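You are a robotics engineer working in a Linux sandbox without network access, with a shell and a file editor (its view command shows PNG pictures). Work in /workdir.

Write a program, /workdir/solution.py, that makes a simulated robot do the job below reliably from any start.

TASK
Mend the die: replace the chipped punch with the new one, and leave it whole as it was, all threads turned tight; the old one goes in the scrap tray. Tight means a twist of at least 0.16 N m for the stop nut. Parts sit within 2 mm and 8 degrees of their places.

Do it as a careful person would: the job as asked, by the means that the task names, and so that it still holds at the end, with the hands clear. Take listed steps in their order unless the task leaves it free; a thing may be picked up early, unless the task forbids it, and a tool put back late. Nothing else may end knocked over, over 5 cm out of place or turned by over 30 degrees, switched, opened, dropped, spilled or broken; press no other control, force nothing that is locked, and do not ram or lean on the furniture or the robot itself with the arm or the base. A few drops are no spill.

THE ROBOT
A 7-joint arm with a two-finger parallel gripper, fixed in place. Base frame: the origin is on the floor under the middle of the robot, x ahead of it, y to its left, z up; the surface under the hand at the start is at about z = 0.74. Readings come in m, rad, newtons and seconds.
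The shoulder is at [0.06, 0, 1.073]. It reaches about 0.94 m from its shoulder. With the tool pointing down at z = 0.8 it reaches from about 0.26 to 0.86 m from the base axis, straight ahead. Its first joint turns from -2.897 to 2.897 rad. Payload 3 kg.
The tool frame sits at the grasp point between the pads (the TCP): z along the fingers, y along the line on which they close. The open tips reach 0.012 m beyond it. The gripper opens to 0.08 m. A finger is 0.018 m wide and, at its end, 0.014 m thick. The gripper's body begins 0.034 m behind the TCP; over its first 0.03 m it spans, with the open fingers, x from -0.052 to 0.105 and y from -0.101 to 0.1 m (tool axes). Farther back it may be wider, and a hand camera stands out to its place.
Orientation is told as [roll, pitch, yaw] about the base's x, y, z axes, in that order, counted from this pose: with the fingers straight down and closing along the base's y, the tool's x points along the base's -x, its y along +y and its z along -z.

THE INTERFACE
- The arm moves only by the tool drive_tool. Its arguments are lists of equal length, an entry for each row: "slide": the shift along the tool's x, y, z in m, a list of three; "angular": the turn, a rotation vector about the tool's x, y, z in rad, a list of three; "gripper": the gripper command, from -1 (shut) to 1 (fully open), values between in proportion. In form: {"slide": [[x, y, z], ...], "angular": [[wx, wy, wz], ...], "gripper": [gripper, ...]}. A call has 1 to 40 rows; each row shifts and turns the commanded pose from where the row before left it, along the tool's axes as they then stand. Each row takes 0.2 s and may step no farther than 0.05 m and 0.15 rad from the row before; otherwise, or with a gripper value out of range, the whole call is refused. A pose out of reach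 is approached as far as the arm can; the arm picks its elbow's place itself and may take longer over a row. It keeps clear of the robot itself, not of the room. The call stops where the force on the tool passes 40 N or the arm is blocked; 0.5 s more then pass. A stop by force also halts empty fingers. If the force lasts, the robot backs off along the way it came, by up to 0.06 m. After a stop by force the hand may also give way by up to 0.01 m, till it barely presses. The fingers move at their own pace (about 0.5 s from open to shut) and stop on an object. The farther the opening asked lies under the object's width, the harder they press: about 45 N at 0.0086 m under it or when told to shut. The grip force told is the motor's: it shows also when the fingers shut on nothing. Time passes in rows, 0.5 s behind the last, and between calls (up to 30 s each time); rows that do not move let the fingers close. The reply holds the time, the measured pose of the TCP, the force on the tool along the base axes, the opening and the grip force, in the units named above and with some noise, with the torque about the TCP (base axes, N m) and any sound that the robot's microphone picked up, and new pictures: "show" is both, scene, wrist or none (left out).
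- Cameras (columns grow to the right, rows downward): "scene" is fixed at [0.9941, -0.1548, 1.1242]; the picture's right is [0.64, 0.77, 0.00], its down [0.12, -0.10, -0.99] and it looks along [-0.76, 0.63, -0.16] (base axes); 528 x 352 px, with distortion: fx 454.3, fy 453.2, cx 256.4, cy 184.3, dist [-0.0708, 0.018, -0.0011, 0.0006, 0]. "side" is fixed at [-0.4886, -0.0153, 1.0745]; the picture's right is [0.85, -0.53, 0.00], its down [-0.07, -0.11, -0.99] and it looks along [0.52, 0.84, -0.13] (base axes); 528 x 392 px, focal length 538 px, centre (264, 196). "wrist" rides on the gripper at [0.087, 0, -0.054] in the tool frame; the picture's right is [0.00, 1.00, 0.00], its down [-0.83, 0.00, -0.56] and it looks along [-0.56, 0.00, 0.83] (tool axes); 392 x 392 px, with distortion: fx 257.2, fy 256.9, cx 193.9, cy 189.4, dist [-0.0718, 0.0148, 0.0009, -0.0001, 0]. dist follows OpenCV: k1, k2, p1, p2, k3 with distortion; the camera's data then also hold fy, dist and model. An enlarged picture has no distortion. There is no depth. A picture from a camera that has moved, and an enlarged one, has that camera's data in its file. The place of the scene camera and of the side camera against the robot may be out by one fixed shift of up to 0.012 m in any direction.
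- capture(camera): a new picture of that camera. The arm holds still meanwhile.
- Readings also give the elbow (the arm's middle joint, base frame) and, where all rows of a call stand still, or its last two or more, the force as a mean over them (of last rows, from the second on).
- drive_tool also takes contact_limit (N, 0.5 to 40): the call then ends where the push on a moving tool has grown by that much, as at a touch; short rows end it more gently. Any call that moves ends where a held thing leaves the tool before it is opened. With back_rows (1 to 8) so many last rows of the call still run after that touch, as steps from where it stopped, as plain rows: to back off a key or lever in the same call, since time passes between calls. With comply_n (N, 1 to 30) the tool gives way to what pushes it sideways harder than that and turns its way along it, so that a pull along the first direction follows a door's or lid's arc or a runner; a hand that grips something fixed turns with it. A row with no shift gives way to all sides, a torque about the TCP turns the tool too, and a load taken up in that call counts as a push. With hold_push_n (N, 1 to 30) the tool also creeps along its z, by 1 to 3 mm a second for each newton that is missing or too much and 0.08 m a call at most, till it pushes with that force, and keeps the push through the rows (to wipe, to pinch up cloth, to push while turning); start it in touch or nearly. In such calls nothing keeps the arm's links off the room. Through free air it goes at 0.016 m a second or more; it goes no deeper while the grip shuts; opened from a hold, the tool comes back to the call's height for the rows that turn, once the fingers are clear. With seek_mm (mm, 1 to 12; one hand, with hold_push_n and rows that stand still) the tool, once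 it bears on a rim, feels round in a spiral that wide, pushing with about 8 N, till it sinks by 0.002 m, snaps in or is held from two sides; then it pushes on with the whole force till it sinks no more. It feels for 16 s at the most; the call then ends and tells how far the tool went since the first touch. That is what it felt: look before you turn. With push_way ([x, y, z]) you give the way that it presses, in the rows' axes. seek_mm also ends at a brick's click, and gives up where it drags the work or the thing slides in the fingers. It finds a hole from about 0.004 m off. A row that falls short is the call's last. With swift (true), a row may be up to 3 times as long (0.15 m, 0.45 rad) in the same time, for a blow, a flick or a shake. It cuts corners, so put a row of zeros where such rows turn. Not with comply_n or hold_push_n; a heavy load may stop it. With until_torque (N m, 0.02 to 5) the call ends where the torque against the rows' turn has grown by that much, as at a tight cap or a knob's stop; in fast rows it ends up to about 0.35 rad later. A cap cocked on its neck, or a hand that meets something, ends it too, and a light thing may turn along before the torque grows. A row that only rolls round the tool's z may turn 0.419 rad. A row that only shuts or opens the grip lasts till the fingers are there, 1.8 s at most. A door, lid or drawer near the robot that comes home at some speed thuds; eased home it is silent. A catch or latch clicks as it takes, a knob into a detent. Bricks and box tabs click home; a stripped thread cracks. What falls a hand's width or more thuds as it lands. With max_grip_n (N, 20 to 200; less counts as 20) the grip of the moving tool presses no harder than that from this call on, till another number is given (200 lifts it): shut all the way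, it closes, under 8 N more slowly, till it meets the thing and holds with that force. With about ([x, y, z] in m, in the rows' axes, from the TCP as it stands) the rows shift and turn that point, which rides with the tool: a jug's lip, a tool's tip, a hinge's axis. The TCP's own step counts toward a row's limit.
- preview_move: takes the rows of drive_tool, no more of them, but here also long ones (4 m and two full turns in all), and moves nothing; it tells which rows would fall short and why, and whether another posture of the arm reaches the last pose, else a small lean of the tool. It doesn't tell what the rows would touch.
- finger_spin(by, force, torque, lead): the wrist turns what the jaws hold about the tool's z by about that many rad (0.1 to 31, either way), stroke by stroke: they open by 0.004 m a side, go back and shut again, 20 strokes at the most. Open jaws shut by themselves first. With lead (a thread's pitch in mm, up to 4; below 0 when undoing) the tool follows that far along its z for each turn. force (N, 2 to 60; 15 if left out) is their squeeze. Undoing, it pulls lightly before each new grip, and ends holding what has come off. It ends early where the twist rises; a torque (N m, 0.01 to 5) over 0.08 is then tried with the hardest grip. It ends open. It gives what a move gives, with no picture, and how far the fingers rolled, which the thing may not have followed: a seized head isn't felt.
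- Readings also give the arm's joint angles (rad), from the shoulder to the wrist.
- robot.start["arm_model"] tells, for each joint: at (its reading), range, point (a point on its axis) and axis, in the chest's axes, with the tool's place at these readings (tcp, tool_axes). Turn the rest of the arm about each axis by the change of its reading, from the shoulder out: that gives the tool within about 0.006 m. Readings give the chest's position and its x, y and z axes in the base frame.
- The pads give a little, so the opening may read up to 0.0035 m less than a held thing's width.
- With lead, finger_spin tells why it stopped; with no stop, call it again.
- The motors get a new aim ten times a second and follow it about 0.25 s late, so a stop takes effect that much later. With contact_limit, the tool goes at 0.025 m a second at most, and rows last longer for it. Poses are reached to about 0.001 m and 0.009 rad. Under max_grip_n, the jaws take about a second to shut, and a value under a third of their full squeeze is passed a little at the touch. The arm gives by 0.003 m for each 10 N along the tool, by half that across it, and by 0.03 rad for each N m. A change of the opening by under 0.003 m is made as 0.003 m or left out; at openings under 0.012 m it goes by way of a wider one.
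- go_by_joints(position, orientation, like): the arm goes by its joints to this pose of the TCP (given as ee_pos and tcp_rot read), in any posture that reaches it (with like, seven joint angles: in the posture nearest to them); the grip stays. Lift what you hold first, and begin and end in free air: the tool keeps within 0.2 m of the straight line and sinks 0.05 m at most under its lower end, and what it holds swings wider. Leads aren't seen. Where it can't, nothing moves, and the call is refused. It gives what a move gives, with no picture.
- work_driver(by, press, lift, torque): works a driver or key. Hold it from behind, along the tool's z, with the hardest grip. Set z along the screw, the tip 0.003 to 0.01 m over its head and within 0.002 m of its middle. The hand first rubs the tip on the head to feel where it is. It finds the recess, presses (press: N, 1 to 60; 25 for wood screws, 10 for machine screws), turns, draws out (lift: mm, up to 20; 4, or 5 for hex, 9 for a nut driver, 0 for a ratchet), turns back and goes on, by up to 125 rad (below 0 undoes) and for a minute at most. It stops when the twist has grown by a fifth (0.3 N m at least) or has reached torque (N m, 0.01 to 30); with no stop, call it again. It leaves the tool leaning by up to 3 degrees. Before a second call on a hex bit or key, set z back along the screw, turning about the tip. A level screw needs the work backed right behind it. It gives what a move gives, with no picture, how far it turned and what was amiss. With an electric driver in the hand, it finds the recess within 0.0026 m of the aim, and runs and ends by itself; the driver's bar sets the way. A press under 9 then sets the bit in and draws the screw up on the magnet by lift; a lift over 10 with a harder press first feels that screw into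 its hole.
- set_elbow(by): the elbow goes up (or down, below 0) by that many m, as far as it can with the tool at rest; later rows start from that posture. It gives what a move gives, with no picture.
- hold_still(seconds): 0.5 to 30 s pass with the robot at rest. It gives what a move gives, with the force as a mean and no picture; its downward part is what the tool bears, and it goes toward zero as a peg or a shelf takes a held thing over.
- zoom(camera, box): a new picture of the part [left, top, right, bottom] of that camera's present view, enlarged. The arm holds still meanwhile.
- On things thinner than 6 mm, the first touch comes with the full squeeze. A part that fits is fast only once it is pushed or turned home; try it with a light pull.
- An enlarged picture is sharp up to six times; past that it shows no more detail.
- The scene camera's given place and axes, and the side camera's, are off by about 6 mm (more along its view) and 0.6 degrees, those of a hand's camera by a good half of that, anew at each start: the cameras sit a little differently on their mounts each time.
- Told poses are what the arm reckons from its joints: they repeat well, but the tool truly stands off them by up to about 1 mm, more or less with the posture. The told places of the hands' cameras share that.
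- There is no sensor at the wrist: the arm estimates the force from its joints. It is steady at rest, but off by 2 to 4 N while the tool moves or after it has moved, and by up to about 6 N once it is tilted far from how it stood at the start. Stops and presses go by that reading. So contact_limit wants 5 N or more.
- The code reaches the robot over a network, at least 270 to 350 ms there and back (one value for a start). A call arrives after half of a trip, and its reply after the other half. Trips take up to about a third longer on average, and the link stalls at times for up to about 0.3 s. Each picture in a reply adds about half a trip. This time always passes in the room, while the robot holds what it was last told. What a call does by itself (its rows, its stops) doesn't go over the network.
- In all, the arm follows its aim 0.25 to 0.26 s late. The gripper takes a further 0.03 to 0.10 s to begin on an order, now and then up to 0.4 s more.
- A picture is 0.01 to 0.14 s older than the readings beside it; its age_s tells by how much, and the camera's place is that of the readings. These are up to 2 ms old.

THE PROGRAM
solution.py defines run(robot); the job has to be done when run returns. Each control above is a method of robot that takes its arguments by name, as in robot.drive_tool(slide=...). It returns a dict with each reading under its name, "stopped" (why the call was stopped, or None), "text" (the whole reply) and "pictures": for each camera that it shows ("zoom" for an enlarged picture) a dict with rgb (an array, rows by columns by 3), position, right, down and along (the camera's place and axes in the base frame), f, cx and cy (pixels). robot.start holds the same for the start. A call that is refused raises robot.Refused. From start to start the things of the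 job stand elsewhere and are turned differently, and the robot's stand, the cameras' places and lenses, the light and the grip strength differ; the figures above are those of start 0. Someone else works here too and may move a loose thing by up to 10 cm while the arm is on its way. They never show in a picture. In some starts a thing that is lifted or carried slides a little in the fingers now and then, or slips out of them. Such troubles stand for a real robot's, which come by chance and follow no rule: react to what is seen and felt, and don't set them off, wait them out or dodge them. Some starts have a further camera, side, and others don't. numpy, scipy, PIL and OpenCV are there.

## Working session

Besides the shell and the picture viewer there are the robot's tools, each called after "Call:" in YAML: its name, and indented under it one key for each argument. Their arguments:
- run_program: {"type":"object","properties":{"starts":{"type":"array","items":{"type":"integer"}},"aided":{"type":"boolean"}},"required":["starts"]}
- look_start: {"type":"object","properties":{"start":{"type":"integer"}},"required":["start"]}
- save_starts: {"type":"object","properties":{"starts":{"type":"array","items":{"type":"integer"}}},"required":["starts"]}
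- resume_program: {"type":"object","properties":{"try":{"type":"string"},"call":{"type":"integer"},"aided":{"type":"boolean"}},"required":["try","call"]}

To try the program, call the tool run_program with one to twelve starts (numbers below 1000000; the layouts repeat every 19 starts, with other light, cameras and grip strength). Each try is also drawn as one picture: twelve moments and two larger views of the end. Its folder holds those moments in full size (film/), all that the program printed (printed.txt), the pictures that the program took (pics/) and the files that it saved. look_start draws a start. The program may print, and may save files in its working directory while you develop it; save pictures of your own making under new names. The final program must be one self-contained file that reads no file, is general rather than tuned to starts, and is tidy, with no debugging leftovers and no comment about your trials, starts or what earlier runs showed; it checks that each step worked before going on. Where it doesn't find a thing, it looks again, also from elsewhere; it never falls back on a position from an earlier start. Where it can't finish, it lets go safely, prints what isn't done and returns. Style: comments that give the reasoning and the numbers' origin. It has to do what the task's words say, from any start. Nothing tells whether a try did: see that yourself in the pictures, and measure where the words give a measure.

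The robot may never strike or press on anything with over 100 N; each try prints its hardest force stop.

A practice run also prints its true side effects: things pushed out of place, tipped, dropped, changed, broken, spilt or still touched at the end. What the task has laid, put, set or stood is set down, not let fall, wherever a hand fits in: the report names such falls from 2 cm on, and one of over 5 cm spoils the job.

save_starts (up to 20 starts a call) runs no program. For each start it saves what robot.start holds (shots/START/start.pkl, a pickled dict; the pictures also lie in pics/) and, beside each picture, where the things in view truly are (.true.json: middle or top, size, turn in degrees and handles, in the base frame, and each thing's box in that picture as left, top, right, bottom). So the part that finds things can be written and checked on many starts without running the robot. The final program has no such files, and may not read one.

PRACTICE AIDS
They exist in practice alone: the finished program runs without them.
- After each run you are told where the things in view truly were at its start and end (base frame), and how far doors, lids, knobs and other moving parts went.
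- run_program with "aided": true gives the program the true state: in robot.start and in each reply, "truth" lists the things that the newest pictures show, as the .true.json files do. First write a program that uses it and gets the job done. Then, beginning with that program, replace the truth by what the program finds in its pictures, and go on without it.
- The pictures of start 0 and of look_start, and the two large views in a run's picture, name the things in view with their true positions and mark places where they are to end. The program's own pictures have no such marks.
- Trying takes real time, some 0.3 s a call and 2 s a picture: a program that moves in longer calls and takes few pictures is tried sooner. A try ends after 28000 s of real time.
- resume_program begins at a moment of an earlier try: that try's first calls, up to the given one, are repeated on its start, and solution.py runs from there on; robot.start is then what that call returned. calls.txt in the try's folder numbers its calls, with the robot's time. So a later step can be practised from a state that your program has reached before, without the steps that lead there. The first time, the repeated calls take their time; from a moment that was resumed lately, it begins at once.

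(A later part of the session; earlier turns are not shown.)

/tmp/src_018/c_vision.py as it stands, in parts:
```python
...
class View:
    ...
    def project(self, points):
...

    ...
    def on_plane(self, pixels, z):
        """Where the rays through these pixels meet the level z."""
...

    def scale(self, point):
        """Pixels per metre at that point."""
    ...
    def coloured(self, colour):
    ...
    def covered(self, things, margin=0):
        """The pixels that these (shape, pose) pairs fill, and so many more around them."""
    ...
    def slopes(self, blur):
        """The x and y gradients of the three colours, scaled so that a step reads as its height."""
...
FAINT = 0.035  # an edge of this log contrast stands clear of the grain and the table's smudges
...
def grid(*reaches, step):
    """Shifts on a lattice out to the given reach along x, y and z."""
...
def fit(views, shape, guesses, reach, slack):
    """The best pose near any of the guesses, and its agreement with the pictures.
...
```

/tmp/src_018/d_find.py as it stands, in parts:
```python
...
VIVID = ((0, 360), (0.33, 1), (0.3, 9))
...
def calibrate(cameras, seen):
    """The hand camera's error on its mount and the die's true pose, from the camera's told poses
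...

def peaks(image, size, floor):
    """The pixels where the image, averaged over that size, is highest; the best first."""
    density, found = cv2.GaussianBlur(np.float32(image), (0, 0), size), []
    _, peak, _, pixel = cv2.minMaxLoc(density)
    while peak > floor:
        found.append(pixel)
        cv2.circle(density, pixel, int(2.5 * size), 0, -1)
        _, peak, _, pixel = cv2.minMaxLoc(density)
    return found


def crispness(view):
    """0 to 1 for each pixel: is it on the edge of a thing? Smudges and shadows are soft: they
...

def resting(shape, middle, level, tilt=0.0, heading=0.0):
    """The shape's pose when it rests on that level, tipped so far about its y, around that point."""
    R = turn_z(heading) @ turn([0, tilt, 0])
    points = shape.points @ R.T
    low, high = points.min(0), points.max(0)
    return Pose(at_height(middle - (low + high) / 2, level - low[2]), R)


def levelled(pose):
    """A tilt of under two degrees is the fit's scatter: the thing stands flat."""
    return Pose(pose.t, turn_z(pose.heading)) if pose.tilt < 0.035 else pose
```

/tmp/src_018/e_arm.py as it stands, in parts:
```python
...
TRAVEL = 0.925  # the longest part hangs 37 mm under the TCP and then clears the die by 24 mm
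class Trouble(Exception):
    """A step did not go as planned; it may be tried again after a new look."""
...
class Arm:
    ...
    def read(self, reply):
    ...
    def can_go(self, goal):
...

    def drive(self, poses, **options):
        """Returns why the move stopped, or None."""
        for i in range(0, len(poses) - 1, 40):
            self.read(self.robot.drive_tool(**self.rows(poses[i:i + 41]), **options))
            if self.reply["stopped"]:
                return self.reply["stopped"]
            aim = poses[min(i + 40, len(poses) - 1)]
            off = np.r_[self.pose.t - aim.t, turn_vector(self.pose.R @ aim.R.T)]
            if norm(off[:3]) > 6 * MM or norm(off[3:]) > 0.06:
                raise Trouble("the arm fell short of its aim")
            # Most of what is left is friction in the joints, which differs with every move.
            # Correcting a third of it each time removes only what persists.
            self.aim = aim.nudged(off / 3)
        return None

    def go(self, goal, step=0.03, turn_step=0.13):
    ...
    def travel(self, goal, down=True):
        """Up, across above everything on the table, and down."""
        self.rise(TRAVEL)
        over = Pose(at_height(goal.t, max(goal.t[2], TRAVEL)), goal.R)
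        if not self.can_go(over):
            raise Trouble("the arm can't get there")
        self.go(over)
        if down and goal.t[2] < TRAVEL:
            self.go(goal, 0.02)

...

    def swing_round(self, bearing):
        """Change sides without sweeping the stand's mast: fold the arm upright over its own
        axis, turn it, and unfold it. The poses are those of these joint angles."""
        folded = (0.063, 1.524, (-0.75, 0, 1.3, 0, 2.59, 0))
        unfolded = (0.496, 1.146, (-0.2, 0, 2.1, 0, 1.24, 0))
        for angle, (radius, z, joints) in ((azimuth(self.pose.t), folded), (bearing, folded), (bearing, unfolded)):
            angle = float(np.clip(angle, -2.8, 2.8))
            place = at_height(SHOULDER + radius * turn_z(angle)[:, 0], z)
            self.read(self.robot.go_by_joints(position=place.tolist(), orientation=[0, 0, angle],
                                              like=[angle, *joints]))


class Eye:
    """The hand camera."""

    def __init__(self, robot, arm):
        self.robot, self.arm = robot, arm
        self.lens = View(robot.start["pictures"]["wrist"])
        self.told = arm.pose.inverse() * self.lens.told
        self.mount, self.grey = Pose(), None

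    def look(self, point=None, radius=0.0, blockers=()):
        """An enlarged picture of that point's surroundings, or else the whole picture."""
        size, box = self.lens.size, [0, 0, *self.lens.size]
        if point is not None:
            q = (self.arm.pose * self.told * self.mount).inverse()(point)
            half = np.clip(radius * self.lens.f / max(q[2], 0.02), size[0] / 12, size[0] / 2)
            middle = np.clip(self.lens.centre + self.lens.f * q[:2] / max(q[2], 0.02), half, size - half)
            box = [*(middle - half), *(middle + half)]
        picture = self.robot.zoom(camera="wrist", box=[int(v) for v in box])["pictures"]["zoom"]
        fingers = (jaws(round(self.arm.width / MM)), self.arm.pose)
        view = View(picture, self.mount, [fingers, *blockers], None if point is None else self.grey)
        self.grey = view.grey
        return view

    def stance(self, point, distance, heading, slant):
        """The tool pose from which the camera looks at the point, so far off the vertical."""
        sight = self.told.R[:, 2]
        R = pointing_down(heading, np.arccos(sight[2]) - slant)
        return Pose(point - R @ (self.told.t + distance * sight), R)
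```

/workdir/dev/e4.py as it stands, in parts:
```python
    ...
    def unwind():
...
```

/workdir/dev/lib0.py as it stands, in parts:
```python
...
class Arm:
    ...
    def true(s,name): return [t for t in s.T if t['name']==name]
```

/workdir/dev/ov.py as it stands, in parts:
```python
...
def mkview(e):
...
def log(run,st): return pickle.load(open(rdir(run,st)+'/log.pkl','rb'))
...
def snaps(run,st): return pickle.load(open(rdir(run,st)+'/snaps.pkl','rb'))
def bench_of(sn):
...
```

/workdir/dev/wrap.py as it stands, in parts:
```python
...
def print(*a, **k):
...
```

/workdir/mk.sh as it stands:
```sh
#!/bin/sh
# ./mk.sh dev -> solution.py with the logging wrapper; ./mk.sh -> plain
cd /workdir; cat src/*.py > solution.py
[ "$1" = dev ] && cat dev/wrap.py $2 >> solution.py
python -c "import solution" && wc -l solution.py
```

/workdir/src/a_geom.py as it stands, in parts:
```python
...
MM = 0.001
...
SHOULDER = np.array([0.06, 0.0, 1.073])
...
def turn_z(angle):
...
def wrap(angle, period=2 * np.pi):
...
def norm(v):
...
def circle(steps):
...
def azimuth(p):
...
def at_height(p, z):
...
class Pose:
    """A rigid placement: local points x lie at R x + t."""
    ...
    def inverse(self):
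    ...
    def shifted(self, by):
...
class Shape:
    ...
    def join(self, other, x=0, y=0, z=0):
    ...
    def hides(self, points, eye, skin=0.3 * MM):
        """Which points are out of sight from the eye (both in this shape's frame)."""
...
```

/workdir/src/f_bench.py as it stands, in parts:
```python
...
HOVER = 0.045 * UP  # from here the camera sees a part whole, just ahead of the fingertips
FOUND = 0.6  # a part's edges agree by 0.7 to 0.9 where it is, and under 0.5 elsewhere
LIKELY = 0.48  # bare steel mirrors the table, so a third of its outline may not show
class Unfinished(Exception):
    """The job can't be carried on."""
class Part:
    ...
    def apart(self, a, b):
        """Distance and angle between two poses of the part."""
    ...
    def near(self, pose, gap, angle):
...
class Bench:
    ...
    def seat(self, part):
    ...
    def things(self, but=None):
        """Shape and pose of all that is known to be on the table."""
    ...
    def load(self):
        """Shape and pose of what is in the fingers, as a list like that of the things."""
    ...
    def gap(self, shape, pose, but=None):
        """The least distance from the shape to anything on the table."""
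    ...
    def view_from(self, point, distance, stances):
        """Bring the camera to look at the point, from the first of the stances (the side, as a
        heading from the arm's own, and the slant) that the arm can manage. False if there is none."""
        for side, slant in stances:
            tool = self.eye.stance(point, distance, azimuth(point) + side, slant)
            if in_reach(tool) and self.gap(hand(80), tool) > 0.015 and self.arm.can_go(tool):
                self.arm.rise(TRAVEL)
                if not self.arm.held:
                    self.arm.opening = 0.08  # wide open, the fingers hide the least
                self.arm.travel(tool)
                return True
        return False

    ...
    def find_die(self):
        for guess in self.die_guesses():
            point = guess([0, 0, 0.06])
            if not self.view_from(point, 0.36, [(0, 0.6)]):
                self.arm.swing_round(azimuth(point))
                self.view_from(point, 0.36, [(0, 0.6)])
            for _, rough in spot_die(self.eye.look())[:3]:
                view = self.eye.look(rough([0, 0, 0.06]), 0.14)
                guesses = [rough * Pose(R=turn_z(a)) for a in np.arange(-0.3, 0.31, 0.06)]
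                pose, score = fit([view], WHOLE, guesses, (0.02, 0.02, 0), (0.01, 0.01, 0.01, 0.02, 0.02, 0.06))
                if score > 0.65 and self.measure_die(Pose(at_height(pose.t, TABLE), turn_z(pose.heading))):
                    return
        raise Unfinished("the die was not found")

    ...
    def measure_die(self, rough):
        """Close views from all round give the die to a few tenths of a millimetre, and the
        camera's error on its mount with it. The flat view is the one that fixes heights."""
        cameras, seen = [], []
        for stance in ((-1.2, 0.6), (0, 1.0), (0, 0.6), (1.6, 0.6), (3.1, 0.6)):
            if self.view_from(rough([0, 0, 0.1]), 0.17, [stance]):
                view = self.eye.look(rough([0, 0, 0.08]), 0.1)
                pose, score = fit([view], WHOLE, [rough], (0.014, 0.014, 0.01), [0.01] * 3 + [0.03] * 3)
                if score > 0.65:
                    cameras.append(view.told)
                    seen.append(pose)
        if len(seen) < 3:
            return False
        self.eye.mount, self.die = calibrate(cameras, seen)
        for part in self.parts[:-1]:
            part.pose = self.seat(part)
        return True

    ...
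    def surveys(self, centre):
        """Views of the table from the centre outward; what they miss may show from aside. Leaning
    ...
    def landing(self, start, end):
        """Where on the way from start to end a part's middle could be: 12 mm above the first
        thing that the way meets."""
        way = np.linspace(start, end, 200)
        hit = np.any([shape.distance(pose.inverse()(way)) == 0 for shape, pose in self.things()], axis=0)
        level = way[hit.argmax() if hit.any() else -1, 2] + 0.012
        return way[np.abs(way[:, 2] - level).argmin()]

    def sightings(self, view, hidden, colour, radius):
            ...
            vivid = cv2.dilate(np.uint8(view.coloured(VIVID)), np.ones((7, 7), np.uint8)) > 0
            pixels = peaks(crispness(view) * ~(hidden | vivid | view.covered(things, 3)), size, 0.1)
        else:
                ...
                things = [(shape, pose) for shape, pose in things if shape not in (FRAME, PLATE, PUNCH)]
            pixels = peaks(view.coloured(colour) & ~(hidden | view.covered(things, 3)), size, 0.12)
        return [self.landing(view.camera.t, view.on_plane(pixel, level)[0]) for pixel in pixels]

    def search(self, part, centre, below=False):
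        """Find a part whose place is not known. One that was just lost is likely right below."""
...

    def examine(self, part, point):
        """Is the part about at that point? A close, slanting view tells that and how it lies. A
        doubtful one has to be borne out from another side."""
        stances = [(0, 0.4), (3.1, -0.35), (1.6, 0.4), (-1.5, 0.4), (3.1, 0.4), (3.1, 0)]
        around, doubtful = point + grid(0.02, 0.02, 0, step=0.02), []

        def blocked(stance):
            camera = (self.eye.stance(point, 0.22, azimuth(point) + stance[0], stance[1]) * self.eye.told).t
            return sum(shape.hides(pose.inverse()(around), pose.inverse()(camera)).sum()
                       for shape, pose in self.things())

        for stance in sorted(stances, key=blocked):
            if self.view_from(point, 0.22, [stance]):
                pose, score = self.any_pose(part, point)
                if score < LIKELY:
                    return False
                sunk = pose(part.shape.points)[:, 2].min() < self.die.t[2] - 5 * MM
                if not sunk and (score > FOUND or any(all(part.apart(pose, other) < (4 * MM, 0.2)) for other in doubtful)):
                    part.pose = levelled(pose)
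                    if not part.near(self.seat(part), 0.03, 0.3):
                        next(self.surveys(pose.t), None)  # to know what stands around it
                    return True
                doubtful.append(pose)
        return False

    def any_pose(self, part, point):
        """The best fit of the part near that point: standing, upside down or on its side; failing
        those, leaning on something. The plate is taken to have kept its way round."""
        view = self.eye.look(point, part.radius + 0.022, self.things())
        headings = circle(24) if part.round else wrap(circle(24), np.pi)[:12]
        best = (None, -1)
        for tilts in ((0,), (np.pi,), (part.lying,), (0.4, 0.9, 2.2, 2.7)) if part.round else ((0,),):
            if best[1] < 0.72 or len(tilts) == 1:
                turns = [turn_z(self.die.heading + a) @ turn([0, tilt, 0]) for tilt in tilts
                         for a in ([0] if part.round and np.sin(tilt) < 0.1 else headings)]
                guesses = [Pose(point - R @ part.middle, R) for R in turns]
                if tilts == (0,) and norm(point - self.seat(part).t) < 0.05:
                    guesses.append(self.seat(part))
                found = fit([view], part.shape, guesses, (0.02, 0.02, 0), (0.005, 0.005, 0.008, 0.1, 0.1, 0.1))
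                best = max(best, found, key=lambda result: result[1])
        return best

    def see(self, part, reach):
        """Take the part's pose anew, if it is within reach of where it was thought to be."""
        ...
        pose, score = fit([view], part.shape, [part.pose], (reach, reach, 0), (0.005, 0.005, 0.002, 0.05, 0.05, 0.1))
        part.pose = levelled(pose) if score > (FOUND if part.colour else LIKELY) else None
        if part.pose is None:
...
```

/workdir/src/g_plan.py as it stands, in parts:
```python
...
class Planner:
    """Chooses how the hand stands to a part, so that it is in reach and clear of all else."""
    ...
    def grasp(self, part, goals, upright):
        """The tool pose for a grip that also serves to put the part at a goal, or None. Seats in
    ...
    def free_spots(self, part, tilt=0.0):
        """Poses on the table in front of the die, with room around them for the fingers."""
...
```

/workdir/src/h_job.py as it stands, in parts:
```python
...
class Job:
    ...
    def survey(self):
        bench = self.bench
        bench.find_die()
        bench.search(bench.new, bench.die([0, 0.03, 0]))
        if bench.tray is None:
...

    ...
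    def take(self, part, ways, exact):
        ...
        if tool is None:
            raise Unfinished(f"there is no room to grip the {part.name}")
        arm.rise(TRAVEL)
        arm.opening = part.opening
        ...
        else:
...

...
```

```bash
cd /workdir && python - <<'EOF'
import pickle,json,numpy as np
for s in range(19):
    d=pickle.load(open(f'shots/{s}/start.pkl','rb')); t={}
    for c in ['scene','side','wrist']:
        try:
            for x in json.load(open(f'shots/{s}/pics/000_{c}.true.json'))['things']: t[x['name']]=x
        except FileNotFoundError: pass
    g=lambda n: np.round(t[n].get('centre',t[n].get('top')),3).tolist() if n in t else None
    print(s,np.round(d['ee_pos'],2).tolist(),'die',g('shank plate'),'punch',g('punch'),'tray',g('die scrap'))
EOF
grep -c go_by_joints runs/*/calls.txt | grep -v ':0'
```

```text
0 [-0.21, 0.34, 1.1] die [-0.01, 0.76, 0.847] punch [0.135, 0.714, 0.758] tray [0.325, 0.779, 0.744]
1 [0.29, 0.48, 1.13] die [0.66, 0.21, 0.847] punch [0.752, 0.316, 0.758] tray [0.679, -0.125, 0.744]
2 [0.41, 0.38, 1.06] die [0.66, 0.41, 0.847] punch [0.788, 0.329, 0.758] tray [0.679, 0.075, 0.744]
3 [0.16, -0.4, 1.08] die [0.65, -0.353, 0.847] punch [0.491, -0.442, 0.758] tray [0.427, -0.604, 0.744]
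4 [0.5, 0.23, 1.14] die [0.61, 0.46, 0.847] punch [0.724, 0.26, 0.751] tray [0.629, 0.125, 0.744]
5 [0.41, 0.01, 1.05] die [0.659, 0.41, 0.847] punch [0.711, 0.365, 0.758] tray [0.641, 0.242, 0.744]
6 [0.17, 0.46, 1.09] die [0.459, 0.615, 0.847] punch [0.648, 0.47, 0.758] tray [0.71, 0.392, 0.744]
7 [0.39, 0.12, 1.11] die [0.76, 0.21, 0.847] punch [0.86, 0.252, 0.758] tray [0.735, 0.039, 0.744]
8 [0.25, 0.43, 1.04] die [0.66, 0.21, 0.847] punch [0.732, 0.353, 0.758] tray [0.679, -0.125, 0.744]
9 [0.47, 0.11, 1.05] die [0.76, 0.31, 0.847] punch [0.654, 0.196, 0.758] tray [0.779, -0.025, 0.744]
10 [0.24, 0.5, 1.12] die [0.609, 0.36, 0.847] punch [0.707, 0.357, 0.758] tray [0.629, 0.025, 0.744]
11 [0.46, 0.31, 1.07] die [0.66, -0.09, 0.847] punch [0.685, 0.013, 0.758] tray [0.679, -0.425, 0.744]
12 [0.11, -0.49, 1.09] die [0.65, -0.495, 0.847] punch [0.551, -0.507, 0.758] tray [0.427, -0.746, 0.744]
13 [0.4, 0.33, 1.08] die [0.66, 0.11, 0.847] punch [0.748, 0.253, 0.758] tray [0.679, -0.225, 0.744]
14 [0.36, 0.4, 1.12] die [0.76, 0.11, 0.847] punch [0.698, 0.193, 0.758] tray [0.779, -0.225, 0.744]
15 [0.1, 0.53, 1.04] die [0.389, 0.686, 0.847] punch [0.5, 0.516, 0.758] tray [0.64, 0.463, 0.744]
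16 [0.46, 0.07, 1.13] die [0.76, 0.31, 0.847] punch [0.856, 0.149, 0.758] tray [0.779, -0.025, 0.744]
17 [0.42, 0.03, 1.05] die [0.759, 0.31, 0.847] punch [0.841, 0.272, 0.758] tray [0.78, -0.025, 0.744]
18 [0.31, 0.41, 1.04] die [0.66, 0.31, 0.847] punch [0.75, 0.336, 0.758] tray [0.679, -0.025, 0.744]
runs/014_start0/calls.txt:3
```

```bash
cd /workdir && python - <<'EOF'
def sub(path, old, new):
    s = open(path).read(); assert s.count(old) == 1, (path, old, s.count(old)); open(path, 'w').write(s.replace(old, new))
def between(path, a, b, new):
    s = open(path).read(); i = s.index(a); k = s.index(b, i); open(path, 'w').write(s[:i] + new + s[k:])
d='src/d_find.py'
between(d, 'def peaks(', 'def resting(', '''def blurred(image, size):
    return cv2.GaussianBlur(np.float32(image), (0, 0), size)


def peaks(density, size, floor):
    """The pixels of its highest points, well apart for things of that size; the best first."""
    found = []
    _, peak, _, pixel = cv2.minMaxLoc(density)
    while peak > floor:
        found.append(pixel)
        cv2.circle(density, pixel, int(3 * size), 0, -1)
        _, peak, _, pixel = cv2.minMaxLoc(density)
    return found


def outlined(view, hidden, size):
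    """For each pixel, the share of its surroundings that is the outline of a small thing.
    Smudges and shadows are soft: they show more on a coarse scale than on a fine one. The
    table's edge is crisp, but it runs all one way, and what runs one way is taken off."""
    gx, gy = view.slopes(1.2)
    fine, coarse = (np.sqrt((x ** 2 + y ** 2).mean(-1)) for x, y in ((gx, gy), view.slopes(3.5)))
    crisp = (fine - 0.4 * coarse - np.median(fine)).clip(0)
    worth = crisp ** 2 / (crisp ** 2 + FAINT ** 2) * ~hidden
    way = worth * ((gx + 1j * gy) ** 2).mean(-1) / (fine ** 2 + 1e-9)  # the angle, doubled
    return blurred(worth, size) - np.hypot(blurred(way.real, size), blurred(way.imag, size))


''')
f='src/f_bench.py'
sub(f, "pixels = peaks(crispness(view) * ~(hidden | vivid | view.covered(things, 3)), size, 0.1)",
       "pixels = peaks(outlined(view, hidden | vivid | view.covered(things, 3), size), size, 0.05)")
sub(f, "pixels = peaks(view.coloured(colour) & ~(hidden | view.covered(things, 3)), size, 0.12)",
       "pixels = peaks(blurred(view.coloured(colour) & ~(hidden | view.covered(things, 3)), size), size, 0.12)")
EOF
cat > dev/t16.py <<'EOF'
exec(open('dev/ov.py').read())
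import json,re
T={}
for s in range(19):
    for c in ['scene','side','wrist']:
        try:
            for x in json.load(open(f'shots/{s}/pics/000_{c}.true.json'))['things']:
                if x['name']=='punch': T[s]=np.array(x['centre'])
        except FileNotFoundError: pass
def one(d):
    run,st=re.search(r'(\d+)_start(\d+)',d).groups(); S=snaps(run,st); b=bench_of(S[1]); b.new.pose=None; out=[]
    for e in [e for e in log(run,st) if e['tag']=='survey' and e['n']<=S[1]['n']][:6]:
        v=mkview(e); hidden=v.covered(v.blockers,5); things=b.things()
        size=0.55*b.new.radius*v.scale(v.on_plane(v.size/2,0.74)[0])
        vivid=cv2.dilate(np.uint8(v.coloured(VIVID)),np.ones((7,7),np.uint8))>0
        D=outlined(v,hidden|vivid|v.covered(things,3),size); D0=D.copy(); px=peaks(D,size,0.02)
        u=v.project(T[int(st)%19]); tr=[(i,D0[p[1],p[0]],norm(b.landing(v.camera.t,v.on_plane(p,0.74)[0])[:2]-T[int(st)%19][:2])) for i,p in enumerate(px) if norm(p-u)<3*size]
        fa=[D0[p[1],p[0]] for p in px if norm(p-u)>=3*size]
        out.append(f"{'%d:%.2f(%d)'%(tr[0][0],tr[0][1],tr[0][2]*1000) if tr else '-'}/{max(fa,default=0):.2f}")
    return f'{st}: '+' '.join(out)
from multiprocessing import Pool
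with Pool(6) as p:
    for l in p.map(one,sorted(glob.glob('runs/01[89]_start*'))): print(l)
EOF
python dev/t16.py
```

```text
58: 0:0.24(0)/0.10 0:0.38(4)/0.12 0:0.21(1)/0.12 0:0.47(13)/0.26 -/0.11
59: 0:0.28(2)/0.10 0:0.28(6)/0.07 0:0.25(5)/0.09 0:0.33(2)/0.16 0:0.32(1)/0.15
60: 10:0.02(17)/0.16 0:0.33(5)/0.28 0:0.29(4)/0.12
61: 0:0.44(15)/0.09 0:0.35(18)/0.09
62: 0:0.24(8)/0.07 0:0.23(4)/0.05
63: 0:0.32(5)/0.08 0:0.32(5)/0.13
65: 0:0.23(1)/0.12 0:0.32(3)/0.11 0:0.23(0)/0.11 0:0.40(7)/0.21 -/0.11
66: 0:0.30(6)/0.11 0:0.28(0)/0.18 0:0.33(6)/0.13 0:0.35(0)/0.23 6:0.05(17)/0.14
67: 0:0.27(1)/0.04 0:0.33(4)/0.07 0:0.30(3)/0.04 0:0.20(8)/0.10 0:0.28(8)/0.08
68: 0:0.27(14)/0.11 0:0.27(10)/0.12 0:0.27(14)/0.10 0:0.19(6)/0.16 -/0.12
69: 0:0.30(8)/0.12 0:0.27(3)/0.12 0:0.30(7)/0.12 0:0.30(4)/0.29 0:0.27(12)/0.13
70: 0:0.23(3)/0.14 0:0.22(7)/0.14 0:0.22(2)/0.13 0:0.38(3)/0.24 -/0.14
109: 0:0.30(6)/0.11 0:0.30(2)/0.11 0:0.29(9)/0.11 0:0.31(4)/0.29 0:0.21(13)/0.14
112: 0:0.31(0)/0.04 0:0.34(2)/0.06 0:0.30(3)/0.04 4:0.09(14)/0.15 0:0.34(4)/0.10
113: 0:0.31(3)/0.08 0:0.31(1)/0.11 0:0.31(5)/0.07 2:0.20(9)/0.29 0:0.41(3)/0.14
76: 0:0.27(3)/0.09 0:0.30(2)/0.14
80: 0:0.40(17)/0.10 0:0.34(18)/0.07 0:0.39(17)/0.08 -/0.14 0:0.22(15)/0.10
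83: 0:0.30(1)/0.11 0:0.31(4)/0.27 0:0.30(6)/0.09 0:0.38(5)/0.14 0:0.19(12)/0.05 0:0.26(9)/0.15
90: 0:0.30(9)/0.06 0:0.30(5)/0.10 0:0.30(8)/0.06 0:0.30(3)/0.30 0:0.11(9)/0.08
91: -/0.08 0:0.35(4)/0.27 0:0.29(4)/0.09
92: 0:0.14(13)/0.12 0:0.29(10)/0.10 1:0.11(13)/0.12 6:0.10(26)/0.23 0:0.21(10)/0.15
93: 0:0.30(3)/0.05 1:0.13(17)/0.14 0:0.37(6)/0.12 0:0.34(4)/0.08
94: 0:0.29(2)/0.07 0:0.32(2)/0.04 0:0.29(3)/0.04 1:0.20(10)/0.28 0:0.39(1)/0.12
95: 0:0.36(2)/0.13 0:0.28(1)/0.17
```

```bash
cd /workdir && python - <<'EOF'
def sub(path, old, new):
    s = open(path).read(); assert s.count(old) == 1, (path, old, s.count(old)); open(path, 'w').write(s.replace(old, new))
def between(path, a, b, new):
    s = open(path).read(); i = s.index(a); k = s.index(b, i); open(path, 'w').write(s[:i] + new + s[k:])
f='src/f_bench.py'; e='src/e_arm.py'; h='src/h_job.py'
sub(f, "size), size, 0.05)", "size), size, 0.1)")
sub(f, "> 0.015 and self.arm.can_go(tool):", "> 0.015 and self.arm.gets_to(tool):")
sub(f, '''            point = guess([0, 0, 0.06])
            if not self.view_from(point, 0.36, [(0, 0.6)]):
                self.arm.swing_round(azimuth(point))
                self.view_from(point, 0.36, [(0, 0.6)])
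''', '''            self.view_from(guess([0, 0, 0.06]), 0.36, [(0, 0.6), (0, 0.9)])
''')
sub(f, "cameras.append(view.told)", "cameras.append(view.camera)")
sub(f, '''        self.eye.mount, self.die = calibrate(cameras, seen)
''', '''        error, self.die = calibrate(cameras, seen)
        self.eye.mount *= error
''')
between(f, '    def examine(self', '    def see(self', '''    def examine(self, part, point):
        """Is the part about at that point? A close, slanting view tells that and how it lies. A
        doubtful one has to be borne out from another side."""
        around, doubtful = point + grid(0.02, 0.02, 0, step=0.02), []

        def blocked(stance):
            camera = (self.eye.stance(point, 0.22, azimuth(point) + stance[0], stance[1]) * self.eye.told).t
            return sum(shape.hides(pose.inverse()(around), pose.inverse()(camera)).sum()
                       for shape, pose in self.things())

        stances = [(side, slant) for slant in (0.4, -0.35, 0.75, 0.15) for side in (0, 1.6, 3.1, -1.5, 0.8, 2.4, -0.8)]
        for stance in sorted(stances, key=blocked):
            if len(doubtful) < 3 and self.view_from(point, 0.22, [stance]):
                pose, score = self.any_pose(part, point)
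                if score < LIKELY:
                    return False
                if score > FOUND or any(all(part.apart(pose, other) < (4 * MM, 0.2)) for other in doubtful):
                    part.pose = levelled(pose)
                    if not part.near(self.seat(part), 0.03, 0.3):
                        next(self.surveys(pose.t), None)  # to know what stands around it
                    return True
                doubtful.append(pose)
        return False

    def any_pose(self, part, point):
        """The best fit of the part near that point: standing, upside down or on its side; failing
        those, leaning on something. The plate is taken to have kept its way round."""
        view = self.eye.look(point, part.radius + 0.028, self.things())
        headings = self.die.heading + (circle(24) if part.round else wrap(circle(24), np.pi)[:12])
        level = point[2] - LANDED
        best = (None, 0)
        for tilts in ((0,), (np.pi,), (part.lying,), (0.4, 0.9, 2.2, 2.7)) if part.round else ((0,),):
            if best[1] < 0.72 or len(tilts) == 1:
                guesses = [resting(part.shape, point, level, tilt, heading) for tilt in tilts
                           for heading in (headings[:1] if part.round and tilt in (0, np.pi) else headings)]
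                if tilts == (0,) and norm(point - self.seat(part).t) < 0.05:
                    guesses.append(self.seat(part))
                rise = 2 * MM if level < self.die.t[2] + 2 * MM else 8 * MM  # the table's level is known
                pose, score = fit([view], part.shape, guesses, (0.022, 0.022, 0), (0.005, 0.005, rise, 0.1, 0.1, 0.1))
                if score > best[1] and self.at_rest(part, pose):
                    best = pose, score
        return best

    def at_rest(self, part, pose):
        """Could the part stay so? It has to be steady on the table, or to touch something else."""
        height = pose(part.shape.points)[:, 2].min() - self.die.t[2]
        steady = min(abs(pose.tilt - tilt) for tilt in (0, part.lying, np.pi)) < 0.1
        return height > -5 * MM and (steady and height < 5 * MM or self.gap(part.shape, pose, but=part) < 3 * MM)

''')
sub(f, "hit.any() else -1, 2] + 0.012", "hit.any() else -1, 2] + LANDED")
sub(f, '''could be: 12 mm above the first
        thing that the way meets."""''', '''could be: just above the first
        thing that the way meets."""''')
sub(f, "FOUND = 0.6 ", "LANDED = 12 * MM  # the parts' middles are 6 to 18 mm above what they rest on\nFOUND = 0.6 ")
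sub(e, '''    def drive(self, poses''', '''    def gets_to(self, goal):
        """Is the straight way there open, if need be after taking the plain posture?"""
        if self.can_go(goal):
            return True
        self.unwind(azimuth(goal.t))
        return self.can_go(goal)

    def drive(self, poses''')
sub(e, '''        if not self.can_go(over):
            raise''', '''        if not self.gets_to(over):
            raise''')
between(e, '    def swing_round', '\n\nclass Eye', '''    def unwind(self, bearing):
        """Take the plain posture toward that bearing: from it, a straight way neither stretches
        the arm nor winds a joint to its end. For a wide swing the arm first folds upright, so as
        not to sweep the stand's mast. Radius and height are those of these joint angles."""
        folded = (0.063, 1.524, (-0.75, 0, 1.3, 0, 2.59, 0))
        plain = (0.496, 1.146, (-0.2, 0, 2.1, 0, 1.24, 0))
        self.rise(TRAVEL)
        here = azimuth(self.pose.t)
        if self.aim.t[2] < TRAVEL + 0.06:  # a move by joints may sag by 0.05 m
            self.go(self.aim.shifted(turn_z(here) @ [-0.04, 0, 0.06]))
        way = [(here, folded), (bearing, folded)] if abs(bearing - here) > 1.2 else []
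        for angle, (radius, z, joints) in way + [(bearing, plain)]:
            angle = float(np.clip(angle, -2.8, 2.8))
            place = at_height(SHOULDER + radius * turn_z(angle)[:, 0], z)
            with suppress(self.robot.Refused):
                self.read(self.robot.go_by_joints(position=place.tolist(), orientation=[0, 0, angle],
                                                  like=[angle, *joints]))
''')
sub(h, '''        bench.find_die()
''', '''        if bench.die is None:
            bench.find_die()
''')
sub(h, '''            raise Unfinished(f"there is no room to grip the {part.name}")
''', '''            part.pose = None  # a new look may show that it lies otherwise
            raise Trouble("there is no room to grip it")
''')
EOF
cat > dev/t17.py <<'EOF'
exec(open('dev/ov.py').read())
import re
def one(d):
    run,st=re.search(r'(\d+)_start(\d+)',d).groups(); S=snaps(run,st); b=bench_of(S[1]); b.new.pose=None; out=[]
    for e in [e for e in log(run,st) if e['tag'] in('any_pose','examine') and e['n']<=S[1]['n']][:5]:
        class E:
            def look(s,*a): return mkview(e)
        b.eye=E(); p,s=b.any_pose(b.new,e['point'])
        out.append(f"{s:.2f} "+(f"z{p.t[2]:.3f} t{np.degrees(p.tilt):.0f}" if p else ''))
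    return f'{st}: '+' | '.join(out)
from multiprocessing import Pool
with Pool(6) as p:
    for l in p.map(one,sorted(glob.glob('runs/01[89]_start*'))): print(l)
EOF
python dev/t17.py
```

```text
58: 0.79 z0.741 t0
59: 0.84 z0.741 t0
60: 0.24 z0.747 t77 | 0.23 z0.747 t74 | 0.14 z0.747 t79 | 0.82 z0.740 t0
61: 0.76 z0.749 t77
62: 0.85 z0.741 t0
63: 0.85 z0.740 t0
65: 0.81 z0.740 t0
66: 0.80 z0.740 t0
67: 0.77 z0.740 t0
68: 0.88 z0.740 t0
69: 0.89 z0.741 t0
70: 0.78 z0.740 t0
109: 0.87 z0.741 t0
112: 0.87 z0.741 t0 | 0.37 z0.739 t1
113: 0.88 z0.740 t0
76: 0.77 z0.739 t0
80: 0.74 z0.747 t77
83: 0.81 z0.741 t3 | 0.91 z0.740 t4 | 0.41 z0.747 t81 | 0.83 z0.740 t3 | 0.23 z0.775 t179
90: 0.86 z0.741 t0
91: 0.75 z0.741 t0
92: 0.88 z0.741 t0
93: 0.82 z0.741 t1 | 0.86 z0.740 t0 | 0.33 z0.747 t83 | 0.34 z0.747 t75 | 0.33 z0.747 t75
94: 0.86 z0.741 t0
95: 0.87 z0.741 t0
```

```bash
cd /workdir && python - <<'EOF'
def sub(path, old, new):
    s = open(path).read(); assert s.count(old) == 1, (path, old, s.count(old)); open(path, 'w').write(s.replace(old, new))
sub('src/d_find.py', '''def levelled(pose):
    """A tilt of under two degrees is the fit's scatter: the thing stands flat."""
    return Pose(pose.t, turn_z(pose.heading)) if pose.tilt < 0.035 else pose''', '''def levelled(pose, scatter):
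    """A tilt within the fit's scatter means that the thing stands flat."""
    return Pose(pose.t, turn_z(pose.heading)) if pose.tilt < scatter else pose''')
sub('src/f_bench.py', "part.pose = levelled(pose)\n", "part.pose = levelled(pose, 0.1)\n")
sub('src/f_bench.py', "levelled(pose) if score", "levelled(pose, 0.035) if score")
EOF
cat > dev/t18.py <<'EOF'
exec(open('dev/ov.py').read())
sn=[s for s in snaps('019',112) if 'fit the new' in s['name']][0]
b=bench_of(sn); pl=Planner(b); part=b.new
part.pose=Pose([0.841,0.271,0.74]); t=time.time()
for nm,way,up in (('seat',[(0,b.seat(part))],True),('spot',pl.free_spots(part),False)):
    g=pl.grasp(part,way,up); print(nm,g and (g.t,np.degrees(np.pi-g.tilt),wrap(g.heading-azimuth(g.t))),time.time()-t)
EOF
python dev/t18.py; ./mk.sh dev
```

```text
seat None 0.01668834686279297
spot (array([0.839 , 0.2699, 0.7798]), np.float64(12.000000000000068), 0.1901298920115959) 0.3258678913116455
1509 solution.py
```

Call:
run_program:
  starts: [83,93,95,112,102,131,111,99]

```text
start 83: the program ran to its end; ended at 1419 s after 418 calls; force stops 0; side effects: none; picture: runs/020_start83/film.png
truly, at the start (base frame, m): die ring middle [0.759, 0.21, 0.769], turned -90.0 degrees; die spring middle [0.759, 0.262, 0.778], turned -90.0 degrees; die spring middle [0.759, 0.158, 0.778], turned -90.0 degrees; punch plate middle [0.76, 0.21, 0.803], turned -90.0 degrees; punch middle [0.86, 0.252, 0.758], turned 110.0 degrees; backing pad middle [0.76, 0.21, 0.824], turned -90.0 degrees; shank plate middle [0.76, 0.21, 0.847], turned -90.0 degrees; stop nut middle [0.76, 0.262, 0.847], turned -90.0 degrees; stop nut middle [0.76, 0.158, 0.847], turned -90.0 degrees; chipped punch middle [0.76, 0.21, 0.804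], turned -90.0 degrees; die scrap top [0.735, 0.039, 0.744], turned -39.0 degrees; scrap tray middle [0.735, 0.039, 0.755], turned -39.0 degrees
truly, at the end (base frame, m): die ring middle [0.759, 0.21, 0.769], turned -90.0 degrees; die spring middle [0.76, 0.262, 0.778], turned -90.0 degrees; die spring middle [0.76, 0.158, 0.778], turned -90.0 degrees; punch plate middle [0.759, 0.21, 0.803], turned -90.0 degrees; punch middle [0.76, 0.21, 0.804], turned -115.0 degrees; backing pad middle [0.76, 0.209, 0.824], turned -91.0 degrees; shank plate middle [0.76, 0.21, 0.847], turned -90.0 degrees; stop nut middle [0.759, 0.262, 0.847], turned 66.0 degrees; stop nut middle [0.759, 0.158, 0.847], turned -139.0 degrees; chipped punch middle [0.735, 0.039, 0.762], turned -117.0 degrees; die scrap top [0.735, 0.039, 0.744], turned -39.0 degrees; scrap tray middle [0.735, 0.039, 0.755], turned -39.0 degrees; die leaflet middle [1.011, 0.177, 0.873], turned -90.0 degrees; punch stand middle [0.86, 0.02, 0.751], turned -90.0 degrees
backing pad: stopped in row 6: the held thing left the tool; the commanded pose is now the
left nut: twist 0.307 N m at a grip of 47.8 N
right nut: twist 0.248 N m at a grip of 48.3 N
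The die is mended.

start 93: the program ran to its end; ended at 1385 s after 426 calls; force stops 0; side effects: none; picture: runs/020_start93/film.png
truly, at the start (base frame, m): die ring middle [0.759, 0.31, 0.769], turned -90.0 degrees; die spring middle [0.759, 0.362, 0.778], turned -90.0 degrees; die spring middle [0.759, 0.258, 0.778], turned -90.0 degrees; punch plate middle [0.76, 0.31, 0.803], turned -90.0 degrees; punch middle [0.841, 0.271, 0.758], turned 65.0 degrees; shank plate middle [0.76, 0.31, 0.847], turned -90.0 degrees; stop nut middle [0.76, 0.362, 0.847], turned -90.0 degrees; stop nut middle [0.76, 0.258, 0.847], turned -90.0 degrees; die scrap top [0.779, -0.025, 0.744], turned -90.0 degrees
truly, at the end (base frame, m): die ring middle [0.759, 0.31, 0.769], turned -90.0 degrees; die spring middle [0.76, 0.362, 0.778], turned -90.0 degrees; die spring middle [0.76, 0.258, 0.778], turned -90.0 degrees; punch plate middle [0.76, 0.31, 0.803], turned -90.0 degrees; punch middle [0.759, 0.31, 0.804], turned -99.0 degrees; backing pad middle [0.759, 0.31, 0.824], turned -90.0 degrees; shank plate middle [0.76, 0.31, 0.847], turned -90.0 degrees; stop nut middle [0.759, 0.362, 0.847], turned -104.0 degrees; stop nut middle [0.759, 0.258, 0.847], turned 74.0 degrees; chipped punch middle [0.781, -0.026, 0.762], turned -122.0 degrees; die scrap top [0.78, -0.025, 0.744], turned -90.0 degrees; punch stand middle [0.86, 0.12, 0.751], turned -90.0 degrees; die leaflet middle [1.011, 0.415, 0.873], turned -84.0 degrees; scrap tray middle [0.78, -0.025, 0.755], turned -90.0 degrees
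left nut: twist 0.338 N m at a grip of 44.6 N
right nut: it is not where it should be
right nut: twist 0.316 N m at a grip of 45.4 N
The die is mended.

start 95: the program ran to its end; ended at 1228 s after 367 calls; force stops 0; side effects: none; picture: runs/020_start95/film.png
truly, at the start (base frame, m): die ring middle [-0.01, 0.76, 0.769], turned 0.0 degrees; die spring middle [-0.062, 0.76, 0.778], turned 0.0 degrees; die spring middle [0.042, 0.759, 0.778], turned 0.0 degrees; punch plate middle [-0.01, 0.76, 0.803], turned 0.0 degrees; punch middle [0.135, 0.714, 0.758], turned -125.0 degrees; backing pad middle [-0.01, 0.76, 0.824], turned 0.0 degrees; shank plate middle [-0.01, 0.76, 0.847], turned 0.0 degrees; stop nut middle [-0.062, 0.76, 0.847], turned 0.0 degrees; stop nut middle [0.042, 0.759, 0.847], turned 0.0 degrees; chipped punch middle [-0.01, 0.76, 0.804], turned 0.0 degrees; die scrap top [0.325, 0.779, 0.744], turned 0.0 degrees
truly, at the end (base frame, m): die ring middle [-0.01, 0.76, 0.769], turned 0.0 degrees; die spring middle [-0.062, 0.76, 0.778], turned 0.0 degrees; die spring middle [0.042, 0.76, 0.778], turned 0.0 degrees; punch plate middle [-0.01, 0.76, 0.803], turned 0.0 degrees; punch middle [-0.01, 0.76, 0.804], turned -155.0 degrees; backing pad middle [-0.01, 0.76, 0.824], turned 0.0 degrees; shank plate middle [-0.01, 0.76, 0.847], turned 0.0 degrees; stop nut middle [-0.062, 0.76, 0.847], turned -175.0 degrees; stop nut middle [0.042, 0.759, 0.847], turned 173.0 degrees; chipped punch middle [0.327, 0.783, 0.762], turned 11.0 degrees; die scrap top [0.325, 0.779, 0.744], turned 0.0 degrees; punch stand middle [0.18, 0.859, 0.751], turned 0.0 degrees; die leaflet middle [-0.081, 1.024, 0.873], turned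 4.0 degrees; scrap tray middle [0.325, 0.779, 0.755], turned 0.0 degrees
left nut: twist 0.381 N m at a grip of 39.0 N
right nut: twist 0.306 N m at a grip of 39.2 N
The die is mended.

start 112: the program ran to its end; ended at 1608 s after 457 calls; force stops 0; side effects: none; picture: runs/020_start112/film.png
truly, at the start (base frame, m): die ring middle [0.759, 0.31, 0.769], turned -90.0 degrees; die spring middle [0.759, 0.362, 0.778], turned -90.0 degrees; die spring middle [0.759, 0.258, 0.778], turned -90.0 degrees; punch plate middle [0.76, 0.31, 0.803], turned -90.0 degrees; punch middle [0.841, 0.271, 0.758], turned 65.0 degrees; backing pad middle [0.76, 0.31, 0.824], turned -90.0 degrees; shank plate middle [0.76, 0.31, 0.847], turned -90.0 degrees; stop nut middle [0.76, 0.362, 0.847], turned -90.0 degrees; stop nut middle [0.76, 0.258, 0.847], turned -90.0 degrees; chipped punch middle [0.76, 0.31, 0.804], turned -90.0 degrees; die scrap top [0.779, -0.025, 0.744], turned -90.0 degrees; scrap tray middle [0.779, -0.025, 0.755], turned -90.0 degrees
truly, at the end (base frame, m): die ring middle [0.759, 0.31, 0.769], turned -90.0 degrees; die spring middle [0.759, 0.362, 0.778], turned -90.0 degrees; die spring middle [0.759, 0.258, 0.778], turned -90.0 degrees; punch plate middle [0.759, 0.31, 0.803], turned -90.0 degrees; punch middle [0.759, 0.31, 0.804], turned 3.0 degrees; backing pad middle [0.759, 0.31, 0.824], turned -151.0 degrees; shank plate middle [0.76, 0.31, 0.847], turned -90.0 degrees; stop nut middle [0.759, 0.362, 0.847], turned -7.0 degrees; stop nut middle [0.759, 0.258, 0.847], turned -120.0 degrees; chipped punch middle [0.782, -0.025, 0.762], turned -121.0 degrees; die scrap top [0.78, -0.025, 0.744], turned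 -90.0 degrees; punch stand middle [0.86, 0.12, 0.751], turned -90.0 degrees; die leaflet middle [1.011, 0.415, 0.873], turned -84.0 degrees; scrap tray middle [0.78, -0.025, 0.755], turned -90.0 degrees
new punch: stopped in row 8: the held thing left the tool; the commanded pose is now the m
left nut: twist 0.298 N m at a grip of 37.0 N
right nut: twist 0.283 N m at a grip of 36.8 N
The die is mended.

start 102: the program ran to its end; ended at 1302 s after 396 calls; force stops 0; side effects: none; picture: runs/020_start102/film.png
truly, at the start (base frame, m): die ring middle [0.759, 0.21, 0.769], turned -90.0 degrees; die spring middle [0.759, 0.262, 0.778], turned -90.0 degrees; die spring middle [0.759, 0.158, 0.778], turned -90.0 degrees; punch plate middle [0.76, 0.21, 0.803], turned -90.0 degrees; punch middle [0.86, 0.252, 0.758], turned 110.0 degrees; backing pad middle [0.76, 0.21, 0.824], turned -90.0 degrees; shank plate middle [0.76, 0.21, 0.847], turned -90.0 degrees; stop nut middle [0.76, 0.262, 0.847], turned -90.0 degrees; stop nut middle [0.76, 0.158, 0.847], turned -90.0 degrees; chipped punch middle [0.76, 0.21, 0.804], turned -90.0 degrees; die scrap top [0.735, 0.039, 0.744], turned -39.0 degrees; scrap tray middle [0.735, 0.039, 0.755], turned -39.0 degrees
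truly, at the end (base frame, m): die ring middle [0.759, 0.21, 0.769], turned -90.0 degrees; die spring middle [0.76, 0.262, 0.778], turned -90.0 degrees; die spring middle [0.76, 0.158, 0.778], turned -90.0 degrees; punch plate middle [0.76, 0.21, 0.803], turned -90.0 degrees; punch middle [0.76, 0.21, 0.804], turned -114.0 degrees; backing pad middle [0.76, 0.21, 0.824], turned -96.0 degrees; shank plate middle [0.76, 0.21, 0.847], turned -90.0 degrees; stop nut middle [0.759, 0.262, 0.847], turned 89.0 degrees; stop nut middle [0.759, 0.158, 0.847], turned -87.0 degrees; chipped punch middle [0.736, 0.039, 0.762], turned -116.0 degrees; die scrap top [0.735, 0.039, 0.744], turned -39.0 degrees; scrap tray middle [0.735, 0.039, 0.755], turned -39.0 degrees; die leaflet middle [1.011, 0.177, 0.873], turned -90.0 degrees; punch stand middle [0.86, 0.02, 0.751], turned -90.0 degrees
left nut: twist 0.283 N m at a grip of 42.7 N
right nut: twist 0.318 N m at a grip of 42.7 N
The die is mended.

start 131: the program ran to its end; ended at 1374 s after 400 calls; force stops 0; side effects: none; picture: runs/020_start131/film.png
truly, at the start (base frame, m): die ring middle [0.759, 0.31, 0.769], turned -90.0 degrees; die spring middle [0.759, 0.362, 0.778], turned -90.0 degrees; die spring middle [0.759, 0.258, 0.778], turned -90.0 degrees; punch plate middle [0.76, 0.31, 0.803], turned -90.0 degrees; punch middle [0.841, 0.271, 0.758], turned 65.0 degrees; backing pad middle [0.76, 0.31, 0.824], turned -90.0 degrees; shank plate middle [0.76, 0.31, 0.847], turned -90.0 degrees; stop nut middle [0.76, 0.362, 0.847], turned -90.0 degrees; stop nut middle [0.76, 0.258, 0.847], turned -90.0 degrees; chipped punch middle [0.76, 0.31, 0.804], turned -90.0 degrees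; die scrap top [0.779, -0.025, 0.744], turned -90.0 degrees
truly, at the end (base frame, m): die ring middle [0.759, 0.31, 0.769], turned -90.0 degrees; die spring middle [0.76, 0.362, 0.778], turned -90.0 degrees; die spring middle [0.76, 0.258, 0.778], turned -90.0 degrees; punch plate middle [0.76, 0.31, 0.803], turned -90.0 degrees; punch middle [0.76, 0.31, 0.804], turned -100.0 degrees; backing pad middle [0.76, 0.31, 0.824], turned -90.0 degrees; shank plate middle [0.76, 0.31, 0.847], turned -90.0 degrees; stop nut middle [0.759, 0.362, 0.847], turned -104.0 degrees; stop nut middle [0.759, 0.258, 0.847], turned 16.0 degrees; chipped punch middle [0.779, -0.025, 0.762], turned -122.0 degrees; die scrap top [0.78, -0.025, 0.744], turned -90.0 degrees; punch stand middle [0.86, 0.12, 0.751], turned -90.0 degrees; die leaflet middle [1.011, 0.415, 0.873], turned -84.0 degrees; scrap tray middle [0.78, -0.025, 0.755], turned -90.0 degrees
left nut: twist 0.263 N m at a grip of 35.0 N
right nut: twist 0.316 N m at a grip of 34.4 N
The die is mended.

start 111: the program ran to its end; ended at 1446 s after 435 calls; force stops 0; side effects: none; picture: runs/020_start111/film.png
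truly, at the start (base frame, m): die ring middle [0.759, 0.31, 0.769], turned -90.0 degrees; die spring middle [0.759, 0.362, 0.778], turned -90.0 degrees; die spring middle [0.759, 0.258, 0.778], turned -90.0 degrees; punch plate middle [0.759, 0.31, 0.803], turned -90.0 degrees; punch middle [0.856, 0.149, 0.758], turned 104.0 degrees; backing pad middle [0.759, 0.31, 0.824], turned -90.0 degrees; shank plate middle [0.759, 0.31, 0.847], turned -90.0 degrees; stop nut middle [0.759, 0.362, 0.847], turned -90.0 degrees; stop nut middle [0.759, 0.258, 0.847], turned -90.0 degrees; chipped punch middle [0.759, 0.31, 0.804], turned -90.0 degrees; die scrap top [0.78, -0.025, 0.744], turned -90.0 degrees
truly, at the end (base frame, m): die ring middle [0.759, 0.31, 0.769], turned -90.0 degrees; die spring middle [0.759, 0.362, 0.778], turned -90.0 degrees; die spring middle [0.759, 0.258, 0.778], turned -90.0 degrees; punch plate middle [0.759, 0.31, 0.803], turned -90.0 degrees; punch middle [0.76, 0.311, 0.804], turned 133.0 degrees; backing pad middle [0.76, 0.31, 0.824], turned -90.0 degrees; shank plate middle [0.76, 0.31, 0.847], turned -90.0 degrees; stop nut middle [0.759, 0.362, 0.847], turned -170.0 degrees; stop nut middle [0.759, 0.258, 0.847], turned -130.0 degrees; chipped punch middle [0.779, -0.026, 0.762], turned -122.0 degrees; die scrap top [0.78, -0.025, 0.744], turned -90.0 degrees; punch stand middle [0.83, 0.176, 0.751], turned -110.0 degrees; die leaflet middle [1.043, 0.308, 0.873], turned -88.0 degrees; scrap tray middle [0.78, -0.025, 0.755], turned -90.0 degrees
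left nut: twist 0.172 N m at a grip of 44.3 N
left nut: twist 0.196 N m at a grip of 43.7 N
right nut: twist 0.419 N m at a grip of 44.3 N
The die is mended.

start 99: the program ran to its end; ended at 1392 s after 423 calls; force stops 0; side effects: none; picture: runs/020_start99/film.png
truly, at the start (base frame, m): die ring middle [0.609, 0.46, 0.769], turned -90.0 degrees; die spring middle [0.609, 0.512, 0.778], turned -90.0 degrees; die spring middle [0.609, 0.408, 0.778], turned -90.0 degrees; punch plate middle [0.61, 0.46, 0.803], turned -90.0 degrees; punch middle [0.724, 0.26, 0.751], turned -76.0 degrees; backing pad middle [0.61, 0.46, 0.824], turned -90.0 degrees; shank plate middle [0.61, 0.46, 0.847], turned -90.0 degrees; stop nut middle [0.609, 0.512, 0.847], turned -90.0 degrees; stop nut middle [0.609, 0.408, 0.847], turned -90.0 degrees; chipped punch middle [0.61, 0.46, 0.804], turned -90.0 degrees; die scrap top [0.629, 0.125, 0.744], turned -90.0 degrees; scrap tray middle [0.629, 0.125, 0.755], turned -90.0 degrees; punch stand middle [0.66, 0.263, 0.751], turned -75.0 degrees
truly, at the end (base frame, m): die ring middle [0.609, 0.46, 0.769], turned -90.0 degrees; die spring middle [0.61, 0.512, 0.778], turned -90.0 degrees; die spring middle [0.61, 0.408, 0.778], turned -90.0 degrees; punch plate middle [0.61, 0.46, 0.803], turned -90.0 degrees; punch middle [0.61, 0.46, 0.804], turned -111.0 degrees; backing pad middle [0.609, 0.46, 0.824], turned -90.0 degrees; shank plate middle [0.609, 0.46, 0.847], turned -90.0 degrees; stop nut middle [0.609, 0.512, 0.847], turned 95.0 degrees; stop nut middle [0.61, 0.408, 0.847], turned 88.0 degrees; chipped punch middle [0.63, 0.126, 0.762], turned -123.0 degrees; punch stand middle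 [0.66, 0.263, 0.751], turned -75.0 degrees; die leaflet middle [0.886, 0.501, 0.873], turned -94.0 degrees; scrap tray middle [0.63, 0.125, 0.755], turned -90.0 degrees
left nut: twist 0.328 N m at a grip of 44.8 N
right nut: twist 0.279 N m at a grip of 44.8 N
The die is mended.
```

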